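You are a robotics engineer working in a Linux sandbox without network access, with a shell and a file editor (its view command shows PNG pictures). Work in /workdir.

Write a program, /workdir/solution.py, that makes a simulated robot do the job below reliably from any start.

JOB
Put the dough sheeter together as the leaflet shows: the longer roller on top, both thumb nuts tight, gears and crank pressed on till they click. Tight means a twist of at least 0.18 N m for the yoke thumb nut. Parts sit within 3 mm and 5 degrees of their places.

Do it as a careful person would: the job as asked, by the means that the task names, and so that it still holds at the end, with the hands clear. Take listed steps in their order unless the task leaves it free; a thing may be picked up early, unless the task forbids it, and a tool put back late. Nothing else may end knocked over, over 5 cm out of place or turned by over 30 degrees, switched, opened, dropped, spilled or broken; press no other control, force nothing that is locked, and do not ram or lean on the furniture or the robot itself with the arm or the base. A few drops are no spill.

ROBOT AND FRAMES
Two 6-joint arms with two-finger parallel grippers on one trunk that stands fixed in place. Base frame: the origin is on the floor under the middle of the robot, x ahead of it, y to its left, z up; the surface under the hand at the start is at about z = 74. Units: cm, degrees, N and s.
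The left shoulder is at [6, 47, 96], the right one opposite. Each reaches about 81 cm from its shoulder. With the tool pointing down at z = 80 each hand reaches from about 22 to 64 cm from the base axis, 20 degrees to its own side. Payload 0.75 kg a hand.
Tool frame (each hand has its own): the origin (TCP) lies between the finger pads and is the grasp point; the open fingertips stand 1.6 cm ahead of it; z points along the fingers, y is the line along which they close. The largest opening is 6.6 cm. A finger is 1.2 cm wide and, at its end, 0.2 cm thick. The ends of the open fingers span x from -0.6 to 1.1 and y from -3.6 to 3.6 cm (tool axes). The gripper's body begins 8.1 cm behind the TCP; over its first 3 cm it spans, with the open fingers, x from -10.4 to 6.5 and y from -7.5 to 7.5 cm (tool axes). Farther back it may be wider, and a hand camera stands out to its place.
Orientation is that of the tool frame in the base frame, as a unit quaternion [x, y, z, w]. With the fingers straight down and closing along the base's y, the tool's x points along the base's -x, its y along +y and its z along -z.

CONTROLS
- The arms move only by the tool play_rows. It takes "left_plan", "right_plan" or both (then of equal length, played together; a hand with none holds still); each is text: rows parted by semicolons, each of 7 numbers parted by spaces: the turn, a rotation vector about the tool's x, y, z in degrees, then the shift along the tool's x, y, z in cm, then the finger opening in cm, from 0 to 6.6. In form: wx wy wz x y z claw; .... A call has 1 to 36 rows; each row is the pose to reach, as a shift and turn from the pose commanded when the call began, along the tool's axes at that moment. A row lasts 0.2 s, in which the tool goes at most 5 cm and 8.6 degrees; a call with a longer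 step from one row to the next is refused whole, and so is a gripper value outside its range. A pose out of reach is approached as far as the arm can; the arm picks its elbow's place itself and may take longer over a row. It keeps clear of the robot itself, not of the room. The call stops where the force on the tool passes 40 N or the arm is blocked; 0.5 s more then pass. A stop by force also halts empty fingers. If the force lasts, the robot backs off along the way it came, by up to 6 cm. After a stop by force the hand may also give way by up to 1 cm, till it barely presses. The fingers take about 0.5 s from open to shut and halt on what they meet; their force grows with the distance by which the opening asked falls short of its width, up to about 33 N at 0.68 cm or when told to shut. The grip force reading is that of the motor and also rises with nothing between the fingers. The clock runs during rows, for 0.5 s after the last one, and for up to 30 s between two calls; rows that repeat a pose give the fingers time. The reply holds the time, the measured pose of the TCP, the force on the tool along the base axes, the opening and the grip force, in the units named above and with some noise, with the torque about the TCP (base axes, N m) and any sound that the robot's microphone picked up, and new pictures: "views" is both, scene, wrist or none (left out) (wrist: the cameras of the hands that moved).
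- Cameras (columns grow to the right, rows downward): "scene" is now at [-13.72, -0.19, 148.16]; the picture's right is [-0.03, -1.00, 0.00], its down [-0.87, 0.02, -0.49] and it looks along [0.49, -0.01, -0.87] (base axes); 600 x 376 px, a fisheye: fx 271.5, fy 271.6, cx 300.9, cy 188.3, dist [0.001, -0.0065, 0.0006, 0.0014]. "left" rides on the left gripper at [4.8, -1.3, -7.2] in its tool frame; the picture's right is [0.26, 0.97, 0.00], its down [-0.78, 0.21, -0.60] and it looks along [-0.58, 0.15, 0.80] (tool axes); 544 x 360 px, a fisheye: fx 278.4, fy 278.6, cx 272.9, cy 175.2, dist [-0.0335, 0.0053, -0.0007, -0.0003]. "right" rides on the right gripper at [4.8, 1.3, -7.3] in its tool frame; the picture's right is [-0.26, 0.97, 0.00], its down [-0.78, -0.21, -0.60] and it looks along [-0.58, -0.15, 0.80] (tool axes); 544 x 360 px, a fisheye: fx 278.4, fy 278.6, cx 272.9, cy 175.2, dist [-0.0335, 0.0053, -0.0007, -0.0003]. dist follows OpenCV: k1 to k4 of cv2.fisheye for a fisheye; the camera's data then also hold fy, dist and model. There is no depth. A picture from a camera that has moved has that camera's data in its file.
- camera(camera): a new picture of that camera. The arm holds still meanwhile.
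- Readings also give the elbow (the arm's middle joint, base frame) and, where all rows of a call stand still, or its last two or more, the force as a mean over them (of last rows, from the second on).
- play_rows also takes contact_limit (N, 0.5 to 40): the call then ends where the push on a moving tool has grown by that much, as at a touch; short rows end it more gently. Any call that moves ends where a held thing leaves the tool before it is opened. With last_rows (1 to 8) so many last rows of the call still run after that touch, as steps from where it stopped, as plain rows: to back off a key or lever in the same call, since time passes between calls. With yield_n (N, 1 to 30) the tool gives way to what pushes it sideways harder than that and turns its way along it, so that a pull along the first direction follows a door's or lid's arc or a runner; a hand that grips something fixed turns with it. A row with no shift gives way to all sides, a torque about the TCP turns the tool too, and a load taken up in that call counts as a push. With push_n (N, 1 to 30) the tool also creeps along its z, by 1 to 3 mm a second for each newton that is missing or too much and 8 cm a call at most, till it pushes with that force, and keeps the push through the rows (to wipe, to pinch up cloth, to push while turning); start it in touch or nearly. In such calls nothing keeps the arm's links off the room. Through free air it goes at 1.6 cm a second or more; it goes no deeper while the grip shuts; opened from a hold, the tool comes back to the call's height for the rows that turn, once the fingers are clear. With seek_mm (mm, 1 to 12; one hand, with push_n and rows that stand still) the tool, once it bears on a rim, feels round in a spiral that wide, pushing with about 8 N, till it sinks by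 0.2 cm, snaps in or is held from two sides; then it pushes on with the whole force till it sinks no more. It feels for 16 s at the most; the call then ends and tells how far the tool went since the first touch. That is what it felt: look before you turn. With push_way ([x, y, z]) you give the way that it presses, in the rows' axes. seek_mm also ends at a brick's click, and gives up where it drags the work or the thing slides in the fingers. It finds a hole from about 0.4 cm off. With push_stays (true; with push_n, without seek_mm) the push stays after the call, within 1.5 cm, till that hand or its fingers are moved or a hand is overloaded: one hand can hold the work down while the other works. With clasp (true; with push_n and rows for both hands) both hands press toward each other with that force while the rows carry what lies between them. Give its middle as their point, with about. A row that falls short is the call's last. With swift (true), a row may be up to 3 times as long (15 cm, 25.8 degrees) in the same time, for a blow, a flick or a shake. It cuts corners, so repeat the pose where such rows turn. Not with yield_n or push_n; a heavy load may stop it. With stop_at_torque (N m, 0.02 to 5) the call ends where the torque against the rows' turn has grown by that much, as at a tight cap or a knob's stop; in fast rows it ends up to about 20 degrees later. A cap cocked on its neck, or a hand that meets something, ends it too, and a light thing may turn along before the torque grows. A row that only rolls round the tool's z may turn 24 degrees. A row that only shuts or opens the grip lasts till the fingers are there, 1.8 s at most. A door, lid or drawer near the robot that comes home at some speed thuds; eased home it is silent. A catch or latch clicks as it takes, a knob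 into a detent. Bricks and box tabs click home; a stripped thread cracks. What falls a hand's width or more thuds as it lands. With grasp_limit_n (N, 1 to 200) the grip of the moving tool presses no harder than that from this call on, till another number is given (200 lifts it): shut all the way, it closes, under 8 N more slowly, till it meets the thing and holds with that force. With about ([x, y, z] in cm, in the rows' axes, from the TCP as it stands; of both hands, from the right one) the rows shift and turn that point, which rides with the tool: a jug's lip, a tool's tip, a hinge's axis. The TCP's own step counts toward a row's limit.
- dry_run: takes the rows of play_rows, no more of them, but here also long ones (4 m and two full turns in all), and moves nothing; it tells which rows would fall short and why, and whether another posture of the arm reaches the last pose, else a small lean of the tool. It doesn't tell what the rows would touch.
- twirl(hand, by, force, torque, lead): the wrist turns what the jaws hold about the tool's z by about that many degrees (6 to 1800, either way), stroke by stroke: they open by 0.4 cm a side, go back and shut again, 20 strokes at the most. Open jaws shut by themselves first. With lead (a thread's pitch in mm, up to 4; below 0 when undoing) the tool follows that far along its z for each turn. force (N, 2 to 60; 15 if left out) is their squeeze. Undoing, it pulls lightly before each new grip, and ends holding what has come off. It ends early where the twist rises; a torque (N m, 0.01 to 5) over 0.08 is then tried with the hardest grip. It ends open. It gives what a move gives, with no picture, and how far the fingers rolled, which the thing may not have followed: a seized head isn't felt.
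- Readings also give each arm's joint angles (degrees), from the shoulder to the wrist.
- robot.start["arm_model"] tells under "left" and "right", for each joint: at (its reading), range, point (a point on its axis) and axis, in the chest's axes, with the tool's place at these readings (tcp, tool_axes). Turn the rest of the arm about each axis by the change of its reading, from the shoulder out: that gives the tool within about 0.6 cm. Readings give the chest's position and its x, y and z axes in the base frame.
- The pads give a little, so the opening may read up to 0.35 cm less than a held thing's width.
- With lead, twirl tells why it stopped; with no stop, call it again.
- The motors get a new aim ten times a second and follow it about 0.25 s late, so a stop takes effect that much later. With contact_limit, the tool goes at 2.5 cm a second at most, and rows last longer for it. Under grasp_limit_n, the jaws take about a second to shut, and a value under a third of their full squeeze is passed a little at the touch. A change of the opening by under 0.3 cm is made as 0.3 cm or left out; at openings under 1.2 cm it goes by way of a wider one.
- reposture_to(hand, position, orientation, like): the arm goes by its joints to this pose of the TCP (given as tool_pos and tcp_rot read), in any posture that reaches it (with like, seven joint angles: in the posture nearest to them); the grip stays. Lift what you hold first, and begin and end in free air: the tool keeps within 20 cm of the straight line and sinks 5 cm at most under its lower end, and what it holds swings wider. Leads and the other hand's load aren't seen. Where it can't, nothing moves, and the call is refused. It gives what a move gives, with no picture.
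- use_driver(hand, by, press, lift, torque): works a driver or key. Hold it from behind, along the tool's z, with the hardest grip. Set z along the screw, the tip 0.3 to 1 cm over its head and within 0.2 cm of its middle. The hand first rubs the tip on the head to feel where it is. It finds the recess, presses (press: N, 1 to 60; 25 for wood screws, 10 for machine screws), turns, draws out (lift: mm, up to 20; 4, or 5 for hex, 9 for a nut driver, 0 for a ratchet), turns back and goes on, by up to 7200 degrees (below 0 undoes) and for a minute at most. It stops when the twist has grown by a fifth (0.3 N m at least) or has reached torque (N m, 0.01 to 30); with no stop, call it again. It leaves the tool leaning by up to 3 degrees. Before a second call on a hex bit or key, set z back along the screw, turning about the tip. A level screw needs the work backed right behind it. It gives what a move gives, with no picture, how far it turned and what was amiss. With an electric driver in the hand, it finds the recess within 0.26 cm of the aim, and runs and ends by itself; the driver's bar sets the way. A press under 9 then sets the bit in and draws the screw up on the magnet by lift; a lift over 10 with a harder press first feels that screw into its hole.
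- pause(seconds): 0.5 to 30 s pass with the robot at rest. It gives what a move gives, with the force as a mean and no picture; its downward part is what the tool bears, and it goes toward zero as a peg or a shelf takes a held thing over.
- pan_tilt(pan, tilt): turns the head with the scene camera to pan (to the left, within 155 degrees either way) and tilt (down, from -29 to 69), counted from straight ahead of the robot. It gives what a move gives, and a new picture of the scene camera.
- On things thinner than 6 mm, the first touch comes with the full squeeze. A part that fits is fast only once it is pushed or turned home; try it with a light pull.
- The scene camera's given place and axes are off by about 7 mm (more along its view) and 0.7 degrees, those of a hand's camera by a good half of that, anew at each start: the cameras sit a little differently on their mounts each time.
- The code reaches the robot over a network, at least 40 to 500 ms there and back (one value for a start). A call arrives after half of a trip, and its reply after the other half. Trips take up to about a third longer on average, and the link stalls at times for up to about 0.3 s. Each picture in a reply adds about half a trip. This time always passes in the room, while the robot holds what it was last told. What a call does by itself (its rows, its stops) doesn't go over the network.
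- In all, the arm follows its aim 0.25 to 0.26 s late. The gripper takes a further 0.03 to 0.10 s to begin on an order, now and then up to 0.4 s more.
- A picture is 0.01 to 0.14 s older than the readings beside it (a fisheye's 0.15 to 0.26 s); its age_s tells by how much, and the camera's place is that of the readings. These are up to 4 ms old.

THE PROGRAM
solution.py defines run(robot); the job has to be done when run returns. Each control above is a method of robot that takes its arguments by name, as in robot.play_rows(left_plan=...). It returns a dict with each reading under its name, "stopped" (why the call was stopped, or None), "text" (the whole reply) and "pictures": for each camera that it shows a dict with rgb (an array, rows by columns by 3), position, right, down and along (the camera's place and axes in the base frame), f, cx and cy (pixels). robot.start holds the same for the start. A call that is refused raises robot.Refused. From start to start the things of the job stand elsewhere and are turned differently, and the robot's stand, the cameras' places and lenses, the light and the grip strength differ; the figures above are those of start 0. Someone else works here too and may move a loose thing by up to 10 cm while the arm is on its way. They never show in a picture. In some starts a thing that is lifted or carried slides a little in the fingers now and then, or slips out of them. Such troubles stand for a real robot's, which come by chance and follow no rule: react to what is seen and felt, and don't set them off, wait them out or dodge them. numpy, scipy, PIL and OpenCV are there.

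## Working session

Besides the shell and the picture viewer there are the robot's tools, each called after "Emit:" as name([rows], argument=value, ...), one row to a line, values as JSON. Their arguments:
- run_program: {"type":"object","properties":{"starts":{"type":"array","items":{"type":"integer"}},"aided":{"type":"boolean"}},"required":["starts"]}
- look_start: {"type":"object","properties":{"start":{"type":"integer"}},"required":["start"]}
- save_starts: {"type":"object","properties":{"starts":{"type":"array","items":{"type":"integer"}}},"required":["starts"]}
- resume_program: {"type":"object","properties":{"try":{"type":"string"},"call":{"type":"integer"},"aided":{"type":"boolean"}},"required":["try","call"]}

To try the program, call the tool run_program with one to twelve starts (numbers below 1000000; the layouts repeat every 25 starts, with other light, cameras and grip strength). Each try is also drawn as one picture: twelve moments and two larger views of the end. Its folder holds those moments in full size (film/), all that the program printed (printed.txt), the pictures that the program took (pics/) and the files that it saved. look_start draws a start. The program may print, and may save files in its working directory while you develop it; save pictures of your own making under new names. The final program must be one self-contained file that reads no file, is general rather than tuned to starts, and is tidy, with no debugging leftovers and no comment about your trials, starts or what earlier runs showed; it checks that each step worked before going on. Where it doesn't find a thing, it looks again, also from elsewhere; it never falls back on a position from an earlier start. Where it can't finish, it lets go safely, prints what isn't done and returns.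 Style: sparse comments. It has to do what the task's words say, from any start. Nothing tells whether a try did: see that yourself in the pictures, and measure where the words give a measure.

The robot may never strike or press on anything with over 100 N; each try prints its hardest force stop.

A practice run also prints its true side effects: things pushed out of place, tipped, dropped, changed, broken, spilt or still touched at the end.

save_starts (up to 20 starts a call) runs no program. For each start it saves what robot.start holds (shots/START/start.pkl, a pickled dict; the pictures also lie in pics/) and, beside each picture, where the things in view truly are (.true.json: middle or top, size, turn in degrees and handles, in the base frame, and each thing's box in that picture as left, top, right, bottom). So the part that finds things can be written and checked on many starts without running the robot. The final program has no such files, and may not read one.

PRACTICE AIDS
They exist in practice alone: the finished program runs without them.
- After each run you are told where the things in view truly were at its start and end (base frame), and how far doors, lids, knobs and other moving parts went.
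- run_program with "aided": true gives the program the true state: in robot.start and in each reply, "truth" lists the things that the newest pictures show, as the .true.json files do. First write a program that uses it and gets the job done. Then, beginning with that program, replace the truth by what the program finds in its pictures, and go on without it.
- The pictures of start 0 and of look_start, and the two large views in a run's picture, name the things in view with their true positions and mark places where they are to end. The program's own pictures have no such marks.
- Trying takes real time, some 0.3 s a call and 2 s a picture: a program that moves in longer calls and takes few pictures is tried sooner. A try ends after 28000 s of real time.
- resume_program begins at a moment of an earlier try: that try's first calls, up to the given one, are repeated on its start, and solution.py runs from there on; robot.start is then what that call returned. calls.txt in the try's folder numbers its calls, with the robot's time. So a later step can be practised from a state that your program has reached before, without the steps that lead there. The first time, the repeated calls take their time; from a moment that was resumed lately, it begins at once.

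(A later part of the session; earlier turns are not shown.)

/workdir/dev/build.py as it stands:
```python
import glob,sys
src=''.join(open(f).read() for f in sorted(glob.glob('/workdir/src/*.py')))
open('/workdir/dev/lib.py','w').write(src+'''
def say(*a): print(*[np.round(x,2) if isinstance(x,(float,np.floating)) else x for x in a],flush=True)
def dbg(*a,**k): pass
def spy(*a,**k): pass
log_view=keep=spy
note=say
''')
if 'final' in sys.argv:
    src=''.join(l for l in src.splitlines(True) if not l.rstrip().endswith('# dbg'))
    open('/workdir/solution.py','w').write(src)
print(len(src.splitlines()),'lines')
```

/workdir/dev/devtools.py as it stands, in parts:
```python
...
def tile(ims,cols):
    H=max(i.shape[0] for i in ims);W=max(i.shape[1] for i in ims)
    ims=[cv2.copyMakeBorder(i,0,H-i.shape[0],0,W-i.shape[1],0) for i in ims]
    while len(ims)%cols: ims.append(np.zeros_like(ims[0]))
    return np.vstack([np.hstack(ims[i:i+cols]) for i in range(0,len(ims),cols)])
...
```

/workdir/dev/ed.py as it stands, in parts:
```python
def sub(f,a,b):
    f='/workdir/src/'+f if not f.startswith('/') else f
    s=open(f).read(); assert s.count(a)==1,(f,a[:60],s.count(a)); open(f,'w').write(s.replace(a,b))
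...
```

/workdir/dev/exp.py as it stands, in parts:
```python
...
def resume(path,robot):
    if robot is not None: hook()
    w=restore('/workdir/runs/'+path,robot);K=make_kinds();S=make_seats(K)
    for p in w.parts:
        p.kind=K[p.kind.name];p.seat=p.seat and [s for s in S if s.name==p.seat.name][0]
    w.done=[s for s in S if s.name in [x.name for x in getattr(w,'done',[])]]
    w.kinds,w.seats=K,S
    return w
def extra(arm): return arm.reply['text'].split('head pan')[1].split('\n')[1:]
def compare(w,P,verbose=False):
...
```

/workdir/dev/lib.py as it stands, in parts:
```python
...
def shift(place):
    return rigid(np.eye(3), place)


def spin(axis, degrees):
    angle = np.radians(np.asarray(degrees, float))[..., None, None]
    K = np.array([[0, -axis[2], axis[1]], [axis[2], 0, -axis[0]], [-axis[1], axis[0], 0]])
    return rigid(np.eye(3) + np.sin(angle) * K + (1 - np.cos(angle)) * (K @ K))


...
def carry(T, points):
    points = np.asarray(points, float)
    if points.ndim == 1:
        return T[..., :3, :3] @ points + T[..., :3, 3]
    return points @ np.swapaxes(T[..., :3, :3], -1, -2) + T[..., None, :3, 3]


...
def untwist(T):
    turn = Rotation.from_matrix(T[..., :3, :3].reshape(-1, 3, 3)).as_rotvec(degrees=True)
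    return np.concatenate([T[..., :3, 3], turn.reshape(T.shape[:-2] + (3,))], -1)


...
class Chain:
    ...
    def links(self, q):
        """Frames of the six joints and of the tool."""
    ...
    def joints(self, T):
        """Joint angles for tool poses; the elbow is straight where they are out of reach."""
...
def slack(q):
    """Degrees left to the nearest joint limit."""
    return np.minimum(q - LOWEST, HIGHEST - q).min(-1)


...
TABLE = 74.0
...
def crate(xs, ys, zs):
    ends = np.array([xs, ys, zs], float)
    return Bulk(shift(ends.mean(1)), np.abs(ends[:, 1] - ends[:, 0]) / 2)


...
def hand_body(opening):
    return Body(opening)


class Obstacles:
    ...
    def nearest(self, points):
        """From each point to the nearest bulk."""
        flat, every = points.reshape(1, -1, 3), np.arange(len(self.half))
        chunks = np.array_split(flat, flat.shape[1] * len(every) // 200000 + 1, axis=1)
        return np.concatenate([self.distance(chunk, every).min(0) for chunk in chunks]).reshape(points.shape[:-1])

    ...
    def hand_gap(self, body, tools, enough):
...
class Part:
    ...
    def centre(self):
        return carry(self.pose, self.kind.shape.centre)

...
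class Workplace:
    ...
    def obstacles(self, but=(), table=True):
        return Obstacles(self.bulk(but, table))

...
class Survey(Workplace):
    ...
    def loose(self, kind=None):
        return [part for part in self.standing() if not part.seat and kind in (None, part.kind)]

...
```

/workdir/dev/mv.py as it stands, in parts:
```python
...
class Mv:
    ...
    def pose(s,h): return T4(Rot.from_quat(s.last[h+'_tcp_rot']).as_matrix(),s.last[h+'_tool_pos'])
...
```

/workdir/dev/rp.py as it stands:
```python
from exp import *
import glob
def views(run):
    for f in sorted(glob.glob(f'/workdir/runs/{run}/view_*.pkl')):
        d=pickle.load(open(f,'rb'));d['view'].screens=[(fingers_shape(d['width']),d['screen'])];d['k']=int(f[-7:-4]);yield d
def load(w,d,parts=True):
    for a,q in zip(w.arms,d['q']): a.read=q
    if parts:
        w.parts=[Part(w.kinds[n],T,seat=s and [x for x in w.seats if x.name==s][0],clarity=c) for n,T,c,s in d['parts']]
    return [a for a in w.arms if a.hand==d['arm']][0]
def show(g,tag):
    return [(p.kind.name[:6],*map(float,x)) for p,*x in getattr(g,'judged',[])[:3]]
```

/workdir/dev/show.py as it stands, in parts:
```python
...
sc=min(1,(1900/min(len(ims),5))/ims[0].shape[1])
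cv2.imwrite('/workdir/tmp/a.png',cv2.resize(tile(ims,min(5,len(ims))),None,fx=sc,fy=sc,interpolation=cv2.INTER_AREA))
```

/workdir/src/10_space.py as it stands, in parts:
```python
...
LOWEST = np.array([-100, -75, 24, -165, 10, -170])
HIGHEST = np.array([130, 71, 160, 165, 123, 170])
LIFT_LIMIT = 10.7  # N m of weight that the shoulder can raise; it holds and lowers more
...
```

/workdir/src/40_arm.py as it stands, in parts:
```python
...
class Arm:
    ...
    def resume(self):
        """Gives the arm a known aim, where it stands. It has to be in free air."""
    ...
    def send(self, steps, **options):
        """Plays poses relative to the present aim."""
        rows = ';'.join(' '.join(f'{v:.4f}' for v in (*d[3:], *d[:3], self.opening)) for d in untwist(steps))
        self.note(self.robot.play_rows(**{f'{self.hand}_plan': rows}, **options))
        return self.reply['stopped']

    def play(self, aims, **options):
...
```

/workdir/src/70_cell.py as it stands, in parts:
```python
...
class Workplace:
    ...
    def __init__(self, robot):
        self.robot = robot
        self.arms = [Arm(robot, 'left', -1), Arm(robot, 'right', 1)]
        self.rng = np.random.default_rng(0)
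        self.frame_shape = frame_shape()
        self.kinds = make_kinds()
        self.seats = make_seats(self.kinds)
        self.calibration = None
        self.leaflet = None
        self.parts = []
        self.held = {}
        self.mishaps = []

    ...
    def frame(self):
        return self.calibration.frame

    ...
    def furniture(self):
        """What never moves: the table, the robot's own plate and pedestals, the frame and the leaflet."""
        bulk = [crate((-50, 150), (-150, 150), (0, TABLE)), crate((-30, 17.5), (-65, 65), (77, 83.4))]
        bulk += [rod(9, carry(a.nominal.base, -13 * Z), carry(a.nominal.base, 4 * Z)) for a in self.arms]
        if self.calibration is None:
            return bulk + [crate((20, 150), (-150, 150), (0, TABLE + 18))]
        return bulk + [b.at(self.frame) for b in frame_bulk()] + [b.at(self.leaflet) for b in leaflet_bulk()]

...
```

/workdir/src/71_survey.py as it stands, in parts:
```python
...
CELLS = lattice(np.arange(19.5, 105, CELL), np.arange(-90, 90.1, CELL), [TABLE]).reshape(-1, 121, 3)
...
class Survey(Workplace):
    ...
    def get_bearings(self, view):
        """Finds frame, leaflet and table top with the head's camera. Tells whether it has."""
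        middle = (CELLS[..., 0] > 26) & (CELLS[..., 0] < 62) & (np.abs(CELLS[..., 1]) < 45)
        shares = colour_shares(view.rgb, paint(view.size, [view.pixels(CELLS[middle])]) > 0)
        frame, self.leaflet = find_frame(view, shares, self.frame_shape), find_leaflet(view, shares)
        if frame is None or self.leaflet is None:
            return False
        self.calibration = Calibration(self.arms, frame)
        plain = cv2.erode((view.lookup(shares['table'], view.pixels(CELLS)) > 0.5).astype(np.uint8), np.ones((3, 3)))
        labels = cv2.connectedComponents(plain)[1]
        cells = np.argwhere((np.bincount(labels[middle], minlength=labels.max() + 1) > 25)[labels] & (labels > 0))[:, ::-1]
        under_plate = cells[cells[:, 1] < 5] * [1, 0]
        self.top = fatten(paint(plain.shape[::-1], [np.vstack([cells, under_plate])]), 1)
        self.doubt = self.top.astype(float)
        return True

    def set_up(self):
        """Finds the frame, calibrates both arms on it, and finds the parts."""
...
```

```bash
cd /workdir/dev; cat > /tmp/e.py <<'P'
import sys; sys.path.insert(0,'/workdir/dev')
from ed import *
sub('10_space.py','HIGHEST = np.array([130, 71, 160, 165, 123, 170])','HIGHEST = np.array([130, 71, 150, 165, 123, 170])')
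sub('70_cell.py','''        self.leaflet = None
''','''        self.leaflet = None
        self.flanks = np.array([-61.0, 61.0])
''')
sub('70_cell.py','''        """What never moves: the table, the robot's own plate and pedestals, the frame and the leaflet."""
        bulk = [crate((-50, 150), (-150, 150), (0, TABLE)), crate((-30, 17.5), (-65, 65), (77, 83.4))]
''','''        """What never moves: the table, walls that may stand beside it, the robot's own stand, the frame and the leaflet."""
        bulk = [crate((-50, 150), (-150, 150), (0, TABLE)), crate((-30, 17.5), (-65, 65), (77, 83.4))]
        bulk += [crate((-50, 150), (y, 3 * y), (0, 200)) for y in self.flanks]
''')
sub('71_survey.py','''        self.doubt = self.top.astype(float)
''','''        self.doubt = self.top.astype(float)
        ys = CELLS[0, self.top[5:30].all(0), 1]
        self.flanks = np.array([ys.min(initial=-58) - 3, ys.max(initial=58) + 3])
''')
sub('40_arm.py','''        return self.reply['stopped']
''','''        return self.reply['stopped'] or ('a pose is out of reach' if 'out of reach' in self.reply['text'] else None)
''')
P
python /tmp/e.py; python build.py; cat > /tmp/t1.py <<'P'
import sys; sys.path.insert(0,'/workdir/dev')
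from rp import *
for f in sorted(glob.glob('/workdir/runs/03[245]_*/ck_cal.pkl')):
    w=resume(f[14:],None);ys=CELLS[0,w.top[5:30].all(0),1];xs=CELLS[w.top[:,60],0,0]
    print(f[14:25],w.frame[:2,3].round(),ys.min(),ys.max(),xs.min(),xs.max(),w.leaflet[:2,3].round(),[a.offsets.round(1) for a in w.arms])
P
python /tmp/t1.py
```

```text
2631 linesTraceback (most recent call last):
  File "/tmp/t1.py", line 5, in <module>
    print(f[14:25],w.frame[:2,3].round(),ys.min(),ys.max(),xs.min(),xs.max(),w.leaflet[:2,3].round(),[a.offsets.round(1) for a in w.arms])
                                         ~~~~~~^^
    return umr_minimum(a, axis, None, out, keepdims, initial, where)
ValueError: zero-size array to reduction operation minimum which has no identity
```

```bash
cd /workdir/dev; cat > /tmp/t1.py <<'P'
import sys; sys.path.insert(0,'/workdir/dev')
from rp import *
ims=[]
for f in sorted(glob.glob('/workdir/runs/03[245]_*/ck_cal.pkl')):
    w=resume(f[14:],None);ys=CELLS[0,w.top[5:25].all(0),1];xs=CELLS[w.top[:,60],0,0]
    print(f[14:25],w.frame[:2,3].round(),ys.min(initial=0),ys.max(initial=0),xs.min(),xs.max(),w.leaflet[:2,3].round(),[a.offsets.round(1) for a in w.arms])
    im=cv2.resize(np.dstack([w.top]*3).astype(np.uint8)[::-1,::-1]*200+30,None,fx=2,fy=2,interpolation=0);cv2.putText(im,f[14:25],(2,12),0,.4,(0,0,255));ims.append(cv2.copyMakeBorder(im,2,2,2,2,0))
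cv2.imwrite('/workdir/tmp/a.png',tile(ims,5))
P
python /tmp/t1.py
```

```text
032_start1/ [54. -5.] 0.0 0.0 34.5 103.5 [79.  1.] [array([-0.4, -0. ,  0.3,  1.9,  1.2,  0.3]), array([ 0.9, -0.2,  0.2, -2.8,  1.3,  1.9])]
032_start17 [ 40. -10.] -79.5 57.0 19.5 91.5 [60.  1.] [array([-0.3, -0.2,  0.1, -0.4,  0.3,  2.6]), array([ 1.2, -0.2, -0. , -2.1, -1.9,  1.6])]
032_start21 [ 40. -20.] -88.5 49.5 19.5 93.0 [ 68. -12.] [array([-0.9, -0.7,  0.1,  1.4,  0.3, -1.8]), array([-0.7,  0.1,  0.2,  3.4, -1.7,  2.1])]
032_start4/ [51. -5.] 0.0 0.0 28.5 103.5 [ 73. -11.] [array([-1.2, -0.2, -0.4,  4.6, -2.4,  0.5]), array([-0.4,  0.3, -0.4,  0.5, -1.6,  2.8])]
032_start5/ [ 45. -11.] -81.0 57.0 21.0 97.5 [ 73. -17.] [array([ 0.2, -0. , -0.3,  1.7, -2.9,  2.2]), array([-0.9,  0.1,  0.1,  0.5,  0.3,  2.2])]
032_start8/ [45. -1.] -67.5 70.5 19.5 97.5 [73. -2.] [array([ 0.9, -0.3,  0.2,  0. , -3.2,  2.3]), array([-1.3, -0.2,  0.2,  0.9,  1.2, -4.7])]
034_start1/ [55. -5.] 0.0 0.0 34.5 103.5 [79.  1.] [array([-0.4,  0.1,  0.2,  1.9,  1.1,  0.3]), array([ 0.8, -0.1,  0.2, -2.8,  1.3,  1.8])]
034_start14 [45.  5.] -64.5 73.5 19.5 96.0 [72.  4.] [array([ 0.6, -0. ,  0.1, -0.6, -0. ,  0.4]), array([-0.4, -0. ,  0.2,  0.2,  1.4,  1.1])]
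034_start16 [45.  5.] -63.0 73.5 19.5 97.5 [70.  9.] [array([-1.5, -0.1, -0.5,  2.4,  1.6,  2.7]), array([ 0.6,  0.1, -0.4,  0.1, -2.2, -2.3])]
034_start18 [ 50. -10.] 0.0 0.0 28.5 102.0 [ 77. -11.] [array([ 0.4,  0.3,  0.2, -0.6, -0.8, -1.8]), array([-0.6,  0.2, -0.2,  1.5,  0.6,  0. ])]
034_start22 [40.  0.] -67.5 67.5 19.5 90.0 [ 66. -13.] [array([ 0.6, -0.1, -0.1, -2.9,  1.6, -0.8]), array([-0.2,  0.3, -0.1,  1.4,  0.3, -2.2])]
034_start7/ [40. 20.] -51.0 85.5 19.5 90.0 [61. 24.] [array([ 1.5,  0.3,  0.1, -3.9, -0.9, -1.2]), array([-0.4, -0.1,  0.1,  0.6,  0. ,  1.5])]
035_start0/ [40. -5.] -73.5 66.0 19.5 93.0 [66.  3.] [array([ 0.7,  0.3,  0. , -1.6,  0.3,  0.8]), array([-0.9,  0. , -0.2,  2.5,  1.7, -3. ])]
035_start10 [44.  6.] -63.0 76.5 19.5 99.0 [70.  6.] [array([ 0.8,  0.2, -0.1, -4.5,  3.9, -1.3]), array([-1. , -0.4, -0.5,  5.3,  1.1,  1. ])]
035_start11 [35.  5.] -64.5 76.5 19.5 87.0 [63.  8.] [array([-0.1, -0.3, -0.6,  1.4, -0.7,  2.5]), array([ 0.3, -0.1,  0. , -2. , -0.3, -3.7])]
035_start12 [41. -5.] -72.0 64.5 19.5 93.0 [62.  4.] [array([ 0.4,  0. ,  0.4, -1.4, -2.3, -0.2]), array([ 0.2,  0.5, -0.6, -0.3, -1.3, -2.9])]
035_start13 [50. -0.] 0.0 0.0 28.5 100.5 [77.  3.] [array([ 1.1, -0.2, -0.5, -2.5, -0.5,  1.2]), array([-0.9,  0.1, -0.4,  1.8,  0.6,  0.2])]
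035_start15 [40. -0.] -69.0 70.5 19.5 91.5 [65.  2.] [array([ 0.1,  0.1, -0.3,  0.6, -0.6,  4.5]), array([-0.6,  0.2,  0.1,  0.8, -0. ,  1.7])]
035_start19 [ 41. -10.] -79.5 57.0 19.5 90.0 [ 68. -14.] [array([-1. ,  0.1, -0.4,  3. , -0.8,  0.7]), array([-0.4, -0.3, -0. ,  1.8, -1.7,  0. ])]
035_start20 [40. -0.] -69.0 67.5 19.5 91.5 [67. -7.] [array([-0.4, -0.1,  0.5,  2.1, -0.8, -2.1]), array([-0.8, -0.1,  0.4,  1.5,  0.2, -2.8])]
035_start23 [ 45. -15.] -84.0 52.5 19.5 96.0 [ 72. -22.] [array([-0.8, -0.3,  0.1,  2.6, -1.3, -2.2]), array([ 0.3,  0.3, -0.4, -1.3, -0.5, -2. ])]
035_start24 [40. 10.] -58.5 76.5 19.5 90.0 [65.  4.] [array([ 2.5, -0. ,  0.2, -6.7, -0.2,  1. ]), array([-0.6, -0.1, -0.3,  0.7,  2.2,  1.9])]
035_start6/ [40. 11.] -57.0 84.0 19.5 93.0 [67. 16.] [array([ 0.3, -0.4,  0.5, -2.6,  0.9,  3.9]), array([ 0.6,  0.4, -1. ,  0.2, -0.5, -0.6])]
035_start9/ [40. -0.] -70.5 67.5 19.5 93.0 [66.  8.] [array([ 0.2, -0. ,  0.1, -0.7, -1.6, -1. ]), array([ 0.2,  0.3, -0.3, -0.9, -1.1,  2.8])]
```

View /workdir/tmp/a.png

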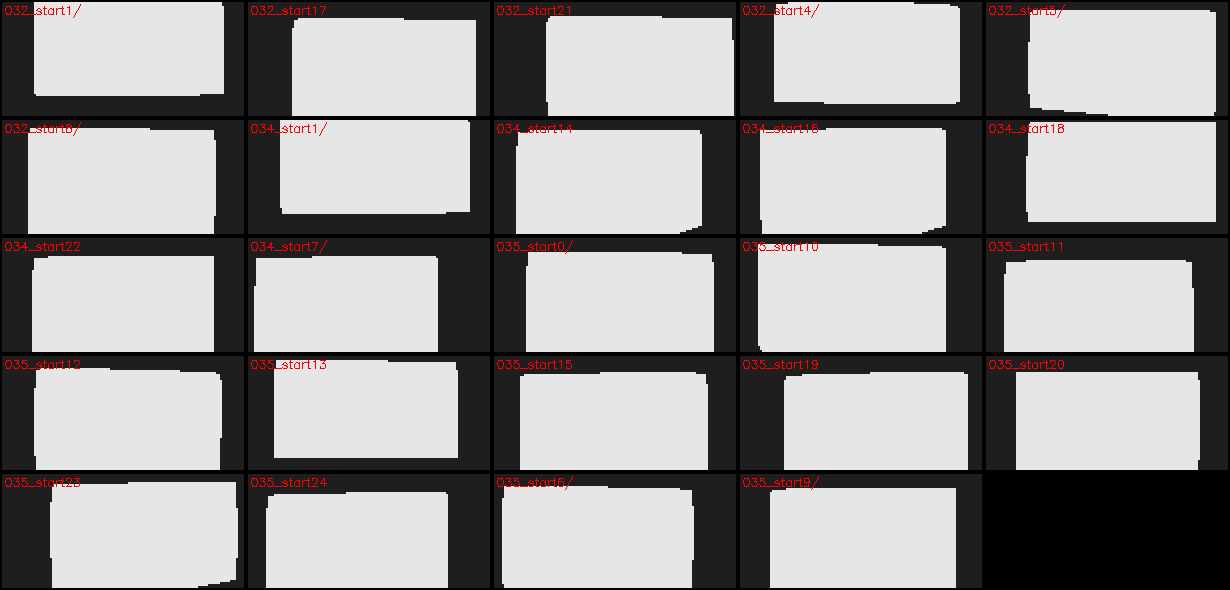

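```bash
cd /workdir/dev; cat ../src/30_sight.py | sed -n 95,178p; cat > /tmp/e.py <<'P'
import sys; sys.path.insert(0,'/workdir/dev')
from ed import *
sub('71_survey.py','self.top[5:30].all(0), 1]','self.top.sum(0) > 20, 1]')
sub('exp.py' if 0 else '/workdir/dev/exp.py','''    w.kinds,w.seats=K,S
''','''    w.kinds,w.seats=K,S
    ys=CELLS[0,w.top.sum(0)>20,1];w.flanks=np.array([ys.min(initial=-58)-3,ys.max(initial=58)+3])
''')
P
python /tmp/e.py; python build.py; (python p1.py 'range(0,13)' > /tmp/pa.txt & python p1.py 'range(13,25)' > /tmp/pb.txt; wait); cat /tmp/pa.txt /tmp/pb.txt
```

```text
        return points, pixels, normals, np.einsum('ni,nij->nj', normals, rate), weights

    def edges_across(self, pixels, normals, reach):
        """Offsets and strengths of the four best edges along each normal."""
        steps = np.arange(-reach - 1, reach + 1.1, 0.5)
        tangents = normals[:, ::-1] * [1, -1]
        across = along = 0
        for aside in (-1.2, 0, 1.2):
            at = ((pixels + aside * tangents)[:, None] + steps[:, None] * normals[:, None]).astype(np.float32)
            gx, gy = (cv2.remap(g, at, None, cv2.INTER_CUBIC) / 3 for g in self.gradients())
            across = across + gx * normals[:, 0, None, None] + gy * normals[:, 1, None, None]
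            along = along + gx * tangents[:, 0, None, None] + gy * tangents[:, 1, None, None]
        across, along = (across ** 2).sum(2), (along ** 2).sum(2)
        size = np.sqrt(across)
        a, b, c = size[:, :-2], size[:, 1:-1], size[:, 2:]
        strength = across / (across + 8) * (across / (across + along + 1e-6)) ** 3
        strength = np.where((b > a) & (b >= c), strength[:, 1:-1], 0)
        offsets = steps[1:-1] + 0.25 * np.clip((a - c) / (a - 2 * b + c - 1e-9), -1, 1)
        best = np.argsort(-strength * np.exp(-0.5 * (offsets / reach) ** 2), axis=1)[:, :4]
        return np.take_along_axis(offsets, best, 1), np.take_along_axis(strength, best, 1)


@dataclass
class Fit:
    pose: np.ndarray
    information: np.ndarray
    quality: float
    support: float


def fit_edges(views, shape, T, spread, about=None, others=(), reaches=(5, 3, 2)):
    """Moves the shape onto the pictures' edges; spread is its leeway along and round the axes of about."""
    about = T @ shift(shape.centre) if about is None else about
    local, spread = inverse(about) @ T, np.maximum(spread, 1e-3)
    moved = np.zeros(6)
    for reach in reaches:
        found = []
        for view in views:
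            points, pixels, normals, rate, weights = view.edges(shape, about @ twist(moved) @ local, others)
            if len(points):
                rate = rate @ about[:3, :3]
                levers = carry(inverse(about), points) - moved[:3]
                found.append((np.c_[rate, np.radians(np.cross(levers, rate))], weights,
                              *view.edges_across(pixels, normals, reach + 1)))
        if not found:
            return Fit(T, np.zeros((6, 6)), 0, 0)
        A, weights, offsets, strengths = map(np.concatenate, zip(*found))

        def pull(step, width):
            share = strengths * np.exp(-0.5 * ((offsets - (A @ step)[:, None]) / width) ** 2)
            total = share.sum(1)
            return (share * offsets).sum(1) / (total + 1e-9), weights * total / (total + 0.25)

        step = np.zeros(6)
        for width in np.geomspace(0.6 * reach, max(0.7, 0.25 * reach), 8):
            wanted, trust = pull(step, width)
            weighted = A.T * (0.3 * trust / width ** 2)
            information = weighted @ A
            step = np.linalg.solve(information + np.diag(spread ** -2), weighted @ wanted - moved / spread ** 2)
        moved = untwist(shift(moved[:3]) @ twist(step) @ twist(np.r_[0, 0, 0, moved[3:]]))
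    support = pull(step, 1.0)[1].sum()
    return Fit(twist(untwist(about @ twist(moved) @ local)), information, support / (weights.sum() + 1), support)


def rank_moves(view, shape, T, moves, others=(), spread=5, keep=3):
    """The few of many small moves that lay the shape best on the picture's edges, all unlike."""
    points, _, normals, _, weights = view.edges(shape, T, others)
    some = np.flatnonzero(weights > 0.3)
    some = some[::max(1, len(some) // 200)]
    if not len(some):
        return [T]
    way = np.round(np.arctan2(normals[some, 1], normals[some, 0]) / np.pi * 12).astype(int) % 12
    scores = []
    for batch in np.array_split(moves, len(moves) // 500 + 1):
        u, v = np.clip(view.pixels(carry(batch, points[some])).round(), 0, view.size - 1).astype(int).T
        scores.append(view.edge_maps(spread)[way[:, None], v, u].mean(0))
    scores = np.concatenate(scores)
    marks = view.pixels(carry(moves, points[some[::max(1, len(some) // 10)]]))
    best = []
    for _ in range(keep):
        i = scores.argmax()
        best.append(moves[i] @ T)
        scores[norm(marks - marks[i], axis=2).mean(1) < 1.5 * spread] = -1
    return best
2631 lines
11.856702688193954 11.845291073288088
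0 [41. -4.] l4 l*15 l5 l7 r0 l5 l0 l*19 r2 r0 r1 r1 r0 r0 r*49 9
1 [57. -4.] l3 r2 l*23[10.5,10.0](5s) l3 r1 l*34[11.3,10.0](5s) l3 l*29 r*16 -- r2 r1 r0 r0 r6 11
2 [39. -2.] l4 r3 l3 l0 l*19 l3 l0 r0 r4 r1 r1 r0 r0 r0 r1 6
3 [52.  1.] NONE r5 l7[9.3,10.6] l1 r1 l10[10.8,10.7] l1 l*14 l1 r2 r3 r1 r0 r0 r0 9
4 [51. -5.] l2 r2 l*17[10.8,10.3](7s) l2 r3 l*29[11.5,10.1](4s) l2 -- r4 r0 r2 r0 r0 r1 r2[10.6,8.3] 12
5 [ 46. -11.] l3 r3 l*15(4s) l3 r0 l*22[10.9,8.7](8s) l3 r0 r2 r0 r0 r0 r0 r0 r*31 14
6 [40. 12.] l2 l2 l2 l*19 l0 l2 l1 l0 r*13 r2 l1 r1 r0 r0 r0 4
7 [39. 18.] l3 -- l2 l0 l0 l2 l0 l1 r*22 l1 l0 l0 r0 r0 r2 4
8 [45.  1.] l2 r4 l3 l0 l5 l12[11.3,10.1](8s) l0 l*31 r*13 -- r3 r0 r0 r0 r1 12
9 [40. -1.] l2 r2 l3 l1 l*12 l3 l0 l8 r5 r0 r1 r0 r0 r0 r1 5
10 [45.  6.] l2 r3 l2 l0 l2 l2 l0 l6 r*13 r1 r3 r1 r0 r0 r0 3
11 [34.  6.] l*21 l*21 l2 l0 r1 l2 l*18 l1 l*47 r0 r2 r0 r0 r0 r0 6
12 [40. -4.] l4 r2 l5 l0 l*13 l5 l1 r1 r2 r0 r1 r1 r0 r0 r1 6
11.856702688193954 11.845291073288088
13 [50.  1.] l2 r5 l6 l*18 l*35 l6[10.1,10.6] l1 r9 r*14 r1 l1 r0 r0 r0 r3 8
14 [45.  4.] l4 r2 l2 l0 l3 l2 l2 l3 r*35 -- r3 r0 r0 r0 r0 4
15 [38.  1.] l3 r2 l2 l0 l3 l2 l0 l3 r11 r0 r1 r0 r0 r0 r*28 3
16 [45.  5.] l2 l5 l2 l*18 l3 l2 l0 r2 r*14 -- r3 r0 r0 r0 r0 4
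17 [ 39. -11.] r5 r5 l20[8.6,11.3](7s) r0 l*21 l*15(6s) l2 r1 r*34 r0 r0 r0 r0 r0 r3 16
18 [ 50. -10.] l11 r2 l*16[10.6,9.7](7s) r8 r4 l*25[11.3,10.1](7s) l4 l*18 r2 r0 r1 r2 r0 r0 -- 15
19 [ 40. -11.] l2 l*16 l17[8.8,11.4](5s) l7 r2 l15[10.1,11.1](5s) l2 r0 r0 r0 r0 r0 r2 r0 r2 12
20 [40.  0.] l2 l8 l2 l3 r2 l2 l1 l4 r*13 r0 r1 r0 r0 r0 r3 4
21 [ 40. -19.] r3 r3 l*16(7s) r0 -- l*17(7s) l*13 r0 r0 r0 r0 r0 r0 r0 r1 16
22 [39. -0.] l2 -- l2 l0 r0 l2 l0 r6 r4 r0 r1 r0 r0 r0 r1 3
23 [ 46. -15.] r2 r2 l*16(6s) l*13 l*13 l*22[11.1,10.1](6s) r5 l*43 r1 r0 r0 r0 r0 r0 r1 15
24 [39.  9.] l3 l4 l2 l0 l0 l2 l0 l0 l*47(3s) r1 l3 r0 r0 r0 r0 6
```

```bash
cd /workdir; grep -c "  drag " runs/03[2-5]_*/log.txt | grep -v ":0"; grep -E " cost (2[2-9]|[3-9][0-9])" runs/03[0-5]_*/log.txt | cut -c6-120; python - <<'P'
import sys; sys.path.insert(0,'/workdir/dev')
from rp import *
for run in ('032_start4','035_start24','035_start23','032_start8','030_start3'):
    w=resume(f'{run}/ck_s0.pkl',None);print(run,w.frame[:3,3],untwist(w.leaflet))
    for p in w.parts:
        if p.centre[0]>w.frame[0,3]+8 and abs(p.centre[1]-w.frame[1,3])<14: print('  ',p.kind.name,p.centre,untwist(p.pose)[5])
print(BOARD)
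P
```

```text
runs/033_start8/log.txt:1
runs/034_start16/log.txt:1
runs/035_start0/log.txt:3
runs/035_start13/log.txt:1
runs/035_start23/log.txt:9
runs/035_start24/log.txt:12
030_start3/log.txt:right bottom bearing cost 52.63 left relay [60.51  8.76 74.7 ] t 256.7 call 83
030_start3/log.txt:right bottom bearing cost 49.01 left relay [60.43  8.66 74.69] t 278.8 call 92
030_start3/log.txt:right bottom bearing cost 46.54 left relay [59.95  7.27 74.68] t 286.2 call 94
030_start5/log.txt:crank cost 27.97 right relay [ 60.86 -18.64  75.  ] t 1419.5 call 562
032_start17/log.txt:right bottom bearing cost 32.1 right relay [ 54.34 -17.19  74.7 ] t 193.5 call 71
032_start17/log.txt:right middle bearing cost 33.15 left relay [54.07  1.21 75.85] t 388.1 call 160
032_start17/log.txt:right yoke cost 34.63 right relay [ 23.21 -13.06  74.49] t 662.9 call 285
032_start17/log.txt:right yoke cost 32.67 right relay [ 23.22 -13.04  74.49] t 682.0 call 293
032_start21/log.txt:right middle bearing cost 39.32 right relay [ 54.76 -14.93  75.85] t 509.9 call 173
032_start21/log.txt:right middle bearing cost 36.01 right relay [ 54.66 -14.95  75.85] t 524.2 call 176
032_start21/log.txt:upper roller cost 27.84 left relay [50.21 12.3  76.58] t 585.0 call 201
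032_start4/log.txt:upper roller cost 25.0 left relay [64.81 24.98 76.59] t 478.1 call 161
032_start4/log.txt:upper roller cost 38.16 left relay [65.23 24.7  76.53] t 493.1 call 164
032_start4/log.txt:upper roller cost 33.2 left relay [65.1  24.47 76.61] t 537.2 call 181
032_start4/log.txt:upper roller cost 38.46 left relay [65.33 24.59 76.61] t 559.5 call 189
032_start5/log.txt:crank cost 27.97 right relay [ 60.88 -18.62  75.  ] t 1476.4 call 606
032_start8/log.txt:right yoke cost 43.27 right relay [60.69 -2.02 74.49] t 624.8 call 258
032_start8/log.txt:right yoke cost 59.06 right relay [60.84 -1.94 74.42] t 639.9 call 262
032_start8/log.txt:right yoke cost 54.01 right relay [60.9  -1.86 74.38] t 645.0 call 264
032_start8/log.txt:right yoke cost 55.72 right relay [60.86 -1.97 74.38] t 669.4 call 272
034_start1/log.txt:lower roller cost 32.53 left direct [56.52 30.49 76.56] t 295.2 call 106
034_start1/log.txt:lower roller cost 30.78 left direct [46.24 10.56 75.74] t 330.3 call 119
034_start1/log.txt:upper roller cost 29.62 left relay [63.02 26.3  76.59] t 486.0 call 195
034_start22/log.txt:right bottom bearing cost 31.35 right relay [53.37 -5.89 74.66] t 256.6 call 89
035_start0/log.txt:right top bearing cost 23.96 left relay [61.01  7.83 75.7 ] t 681.3 call 248
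035_start0/log.txt:crank cost 40.94 right relay [57.4  -8.67 75.01] t 1628.7 call 596
035_start11/log.txt:right bottom bearing cost 30.33 left relay [24.16 18.19 74.69] t 278.9 call 97
035_start15/log.txt:crank cost 27.81 right relay [ 64.97 -25.34  75.02] t 1332.2 call 534
035_start20/log.txt:right yoke cost 27.93 right relay [ 25.75 -18.03  74.4 ] t 703.1 call 274
035_start23/log.txt:upper roller cost 22.19 left relay [60.22 14.74 76.57] t 761.9 call 295
035_start23/log.txt:right top bearing cost 44.29 left relay [64.32 -1.01 75.71] t 968.1 call 375
035_start23/log.txt:right top bearing cost 37.21 left relay [62.37 -1.38 75.16] t 1165.8 call 429
032_start4 [50.87 -5.38 73.92] [ 72.53 -10.7   74.     0.     0.    -7.55]
   top bearing [64.   -1.98 75.7 ] 45.460177353059144
   red gear [ 63.41 -14.3   75.1 ] 20.854332944550563
035_start24 [39.68 10.08 73.97] [64.55  3.62 74.    0.    0.   -9.8 ]
   bottom bearing [50.97 20.55 74.7 ] 90.66264492426598
   yoke [54.44  7.54 74.5 ] 34.00496563347336
035_start23 [ 45.35 -15.16  73.96] [ 71.93 -22.1   74.    -0.    -0.    -8.82]
   yoke [ 64.28 -25.38  74.48] 168.65049818319534
032_start8 [45.31 -0.63 73.96] [73.5  -1.59 74.    0.    0.   -0.16]
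   yoke [60.69 -2.02 74.49] 9.55577518827084
   thumb nut [ 67.03 -10.94  74.6 ] 19.961659781185205
030_start3 [50.16  0.02 73.97] [ 76.43   2.49  74.     0.     0.   -11.18]
   bottom bearing [60.51  8.76 74.7 ] 62.686433014761754
[[ 0.87  0.    0.48  0.  ]
 [ 0.    1.    0.    0.  ]
 [-0.48  0.    0.87  0.55]
 [ 0.    0.    0.    1.  ]]
```

```bash
cd /workdir/dev; cat > h3.py <<'P'
from rp import *
rng=np.random.default_rng(0)
w=resume('032_start4/ck_s7.pkl',None);p=max(w.loose(w.kinds['top bearing']),key=lambda p:p.centre[0]);ob=w.obstacles(but=[p]);B=w.bulk(but=[p])
print(p.pose.round(2))
for arm in w.arms:
  for op in (0.0,3.0,6.6):
    n=600000
    pts=carry(p.pose,p.kind.outline[rng.integers(len(p.kind.outline),size=n)]);pts[:,2]=np.maximum(pts[:,2],74.3)
    T=shift(pts)@spin(Z,rng.uniform(0,360,n))@spin(Y,180-rng.uniform(30,85,n))@spin(Z,rng.uniform(0,360,n))@shift(-TIP+rng.choice([-1,1],(n,1))*(op/2+.1)*Y)
    q=arm.chain.joints(T);ok=slack(q-arm.offsets)>.3;T,q,pts=T[ok][:12000],q[ok][:12000],pts[ok][:12000]
    if not len(T): print(arm.hand,op,'unreachable');continue
    g=ob.gap(arm.chain,hand_body(op),q,1.0);j=np.argsort(-g)[:4]
    print(arm.hand,ok.sum(),'open',op,'free',(g>0.1).sum(),(g>-0.4).sum())
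    for k in j[:3]:
        which=np.argmin([Obstacles([b]).gap(arm.chain,hand_body(op),q[k],1.0)[0] for b in B])
        print('   ',round(g[k],2),(pts[k]-p.centre).round(1),T[k,:3,2].round(2),T[k,:3,1].round(2),q[k].round(),which)
    f=g>.1
    if f.any(): print('   range',(pts[f]-p.centre).min(0),(pts[f]-p.centre).max(0))
P
python h3.py
```

```text
[[ 0.7  -0.71  0.   64.  ]
 [ 0.71  0.7   0.   -1.98]
 [-0.   -0.    1.   74.  ]
 [ 0.    0.    0.    1.  ]]
left 5005 open 0.0 free 1 18
    0.22 [-0.4  2.   1.7] [ 0.47 -0.77 -0.43] [ 0.17  0.56 -0.81] [ 33.  69.  48.  89.  23. -37.] 0
    0.03 [-0.6  1.8  1.7] [ 0.45 -0.7  -0.55] [-0.86 -0.17 -0.49] [34. 69. 45. 60. 22. 73.] 10
    -0.05 [-0.5  2.1  1. ] [ 0.46 -0.77 -0.45] [ 0.26  0.6  -0.76] [ 33.  70.  47.  85.  24. -40.] 0
   range [-0.4   2.01  1.7 ] [-0.4   2.01  1.7 ]
left 5236 open 3.0 free 3 26
    0.45 [-0.5  2.1  1.6] [ 0.49 -0.72 -0.49] [-0.77 -0.09 -0.63] [33. 69. 45. 70. 21. 53.] 10
    0.39 [-0.5  2.1  1.4] [ 0.51 -0.59 -0.62] [-0.81 -0.09 -0.58] [35. 70. 39. 28. 23. 97.] 9
    0.12 [0.  1.6 1.7] [ 0.55 -0.71 -0.43] [-0.74 -0.18 -0.65] [34. 69. 47. 89. 16. 37.] 10
   range [-0.48  1.6   1.4 ] [0.02 2.08 1.7 ]
left 6564 open 6.6 free 10 48
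    1.0 [-0.5  2.1  1.6] [ 0.55 -0.74 -0.39] [-0.69 -0.14 -0.71] [32. 69. 47. 96. 19. 25.] 0
    0.67 [-0.3  1.5  1.7] [ 0.56 -0.78 -0.29] [-0.62 -0.16 -0.76] [ 32.  70.  48. 114.  23.   4.] 0
    0.62 [-0.5  2.1  0.8] [ 0.57 -0.64 -0.52] [-0.74 -0.12 -0.66] [34. 69. 42. 50. 16. 72.] 10
   range [-0.67  1.53  0.4 ] [-0.12  2.08  1.7 ]
right 30726 open 0.0 free 0 0
    -0.55 [-0.6 -1.   1.7] [ 0.34  0.71 -0.62] [-0.01  0.66  0.75] [30. 68. 43. 53. 34.  3.] 8
    -0.56 [-1.3  0.4  1.7] [ 0.3   0.72 -0.63] [-0.1   0.68  0.73] [31. 71. 37. 49. 38.  2.] 8
    -0.59 [ 0.3 -1.4  1.7] [ 0.35  0.64 -0.68] [-0.93  0.32 -0.18] [ 31.  70.  36.  37.  37. -67.] 8
right 31046 open 3.0 free 0 0
    -0.59 [-0.8 -0.8  1.7] [ 0.31  0.67 -0.68] [-0.05  0.72  0.69] [29. 70. 40. 45. 38.  6.] 8
    -0.59 [ 0.4 -2.   1.7] [ 0.37  0.69 -0.63] [-0.37  0.73  0.58] [ 28.  69.  42.  51.  34. -21.] 8
    -0.59 [ 0.7 -1.9  1.2] [ 0.44  0.71 -0.55] [-0.57  0.7   0.43] [ 28.  69.  47.  66.  27. -50.] 8
right 34929 open 6.6 free 0 0
    -0.55 [ 0.7 -1.9  0.4] [ 0.49  0.71 -0.51] [-0.8   0.14 -0.58] [  29.   70.   43.   67.   25. -121.] 8
    -0.57 [ 0.6 -1.8  1.7] [ 0.37  0.68 -0.64] [-0.12  0.71  0.69] [32. 70. 34. 40. 36. 10.] 8
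    -0.57 [ 0.5 -2.1  1.4] [ 0.47  0.52 -0.71] [ 0.84 -0.52  0.17] [ 30.  70.  35.  22.  34. 134.] 8
```

```bash
cd /workdir/dev; cat > h4.py <<'P'
from rp import *
rng=np.random.default_rng(0)
w=resume('032_start4/ck_s7.pkl',None);p=max(w.loose(w.kinds['top bearing']),key=lambda p:p.centre[0]);ob=w.obstacles(but=[p]);B=w.bulk(but=[p])
arm=w.arms[1]
for op in (0.0,3.0,6.6):
    n=600000
    pts=carry(p.pose,p.kind.outline[rng.integers(len(p.kind.outline),size=n)]);pts[:,2]=np.maximum(pts[:,2],74.3)
    T=shift(pts)@spin(Z,rng.uniform(0,360,n))@spin(Y,180-rng.uniform(30,85,n))@spin(Z,rng.uniform(0,360,n))@shift(-TIP+rng.choice([-1,1],(n,1))*(op/2+.1)*Y)
    q=arm.chain.joints(T);ok=slack(q-arm.offsets)>.3;T,q,pts=T[ok],q[ok],pts[ok]
    el=arm.chain.links(q)[2];d=ob.nearest(carry(el,np.linspace(0,30,31)[:,None]*Z));sp=d.min(1);at=d.argmin(1)
    k=sp>2.5;T,q,pts,sp,at=T[k],q[k],pts[k],sp[k],at[k]
    g=ob.hand_gap(hand_body(op),T,1.)
    print('open',op,ok.sum(),k.sum(),[(r,((sp>r)&(g>.1)).sum(),((sp>r)&(g>-.3)).sum()) for r in (2.5,3,3.5,4,4.3)])
    for k in np.argsort(-np.minimum(g,sp-3.3))[:4]: print('   ',round(g[k],2),round(sp[k],2),at[k],(pts[k]-p.centre).round(1),T[k,:3,2].round(2),T[k,:3,1].round(2),q[k].round())
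P
python h4.py; ls ../runs/032_start4/film
```

```text
open 0.0 29990 11225 [(2.5, np.int64(0), np.int64(0)), (3, np.int64(0), np.int64(0)), (3.5, np.int64(0), np.int64(0)), (4, np.int64(0), np.int64(0)), (4.3, np.int64(0), np.int64(0))]
    -0.48 6.2 29 [ 0.5 -2.1  1.6] [ 0.4   0.78 -0.49] [-0.67  0.61  0.42] [ 28.  68.  49.  78.  31. -66.]
    -0.5 6.77 30 [ 0.3 -1.9  1.7] [ 0.33  0.73 -0.6 ] [-0.05  0.65  0.76] [28. 70. 41. 55. 36. -2.]
    -0.54 5.64 30 [ 0.2 -1.5  1.4] [ 0.35  0.69 -0.63] [ 0.93 -0.27  0.23] [29. 69. 42. 51. 34. 95.]
    -0.54 6.41 28 [ 0.5 -2.1  1.2] [ 0.37  0.81 -0.46] [-0.68  0.58  0.45] [ 27.  70.  48.  81.  34. -69.]
open 3.0 31348 11821 [(2.5, np.int64(0), np.int64(0)), (3, np.int64(0), np.int64(0)), (3.5, np.int64(0), np.int64(0)), (4, np.int64(0), np.int64(0)), (4.3, np.int64(0), np.int64(0))]
    -0.51 5.89 30 [ 0.4 -2.   1.7] [ 0.41  0.59 -0.69] [-0.9   0.37 -0.22] [ 31.  70.  35.  31.  36. -61.]
    -0.52 5.83 30 [-0.4 -1.3  1.7] [ 0.38  0.66 -0.65] [ 0.93 -0.3   0.23] [ 30.  69.  39.  44.  34. 103.]
    -0.53 7.18 28 [ 0.5 -2.1  1.4] [ 0.35  0.71 -0.62] [0.02 0.65 0.76] [28. 69. 43. 56. 34. -0.]
    -0.55 5.45 30 [ 0.3 -1.4  1.7] [ 0.42  0.66 -0.63] [-0.91  0.32 -0.28] [ 30.  69.  40.  44.  31. -78.]
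open 6.6 34769 14272 [(2.5, np.int64(0), np.int64(0)), (3, np.int64(0), np.int64(0)), (3.5, np.int64(0), np.int64(0)), (4, np.int64(0), np.int64(0)), (4.3, np.int64(0), np.int64(0))]
    -0.35 5.65 29 [ 0.5 -2.1  0.6] [ 0.54  0.74 -0.41] [-0.84  0.46 -0.28] [  28.   69.   51.   98.   24. -128.]
    -0.48 7.28 30 [ 0.5 -2.1  1.6] [ 0.41  0.74 -0.54] [0.63 0.2  0.75] [28. 71. 36. 57. 34. 46.]
    -0.51 5.66 30 [ 0.4 -1.3  1.7] [ 0.43  0.72 -0.54] [0.47 0.33 0.82] [30. 69. 38. 55. 30. 36.]
    -0.52 5.55 30 [ 0.5 -2.1  1.2] [ 0.53  0.61 -0.59] [-0.84  0.47 -0.27] [ 30.  67.  46.  48.  21. -77.]
00_0s.png
01_22s.png
02_51s.png
03_101s.png
04_147s.png
05_180s.png
06_226s.png
07_287s.png
08_367s.png
09_515s.png
10_581s.png
11_711s.png
```

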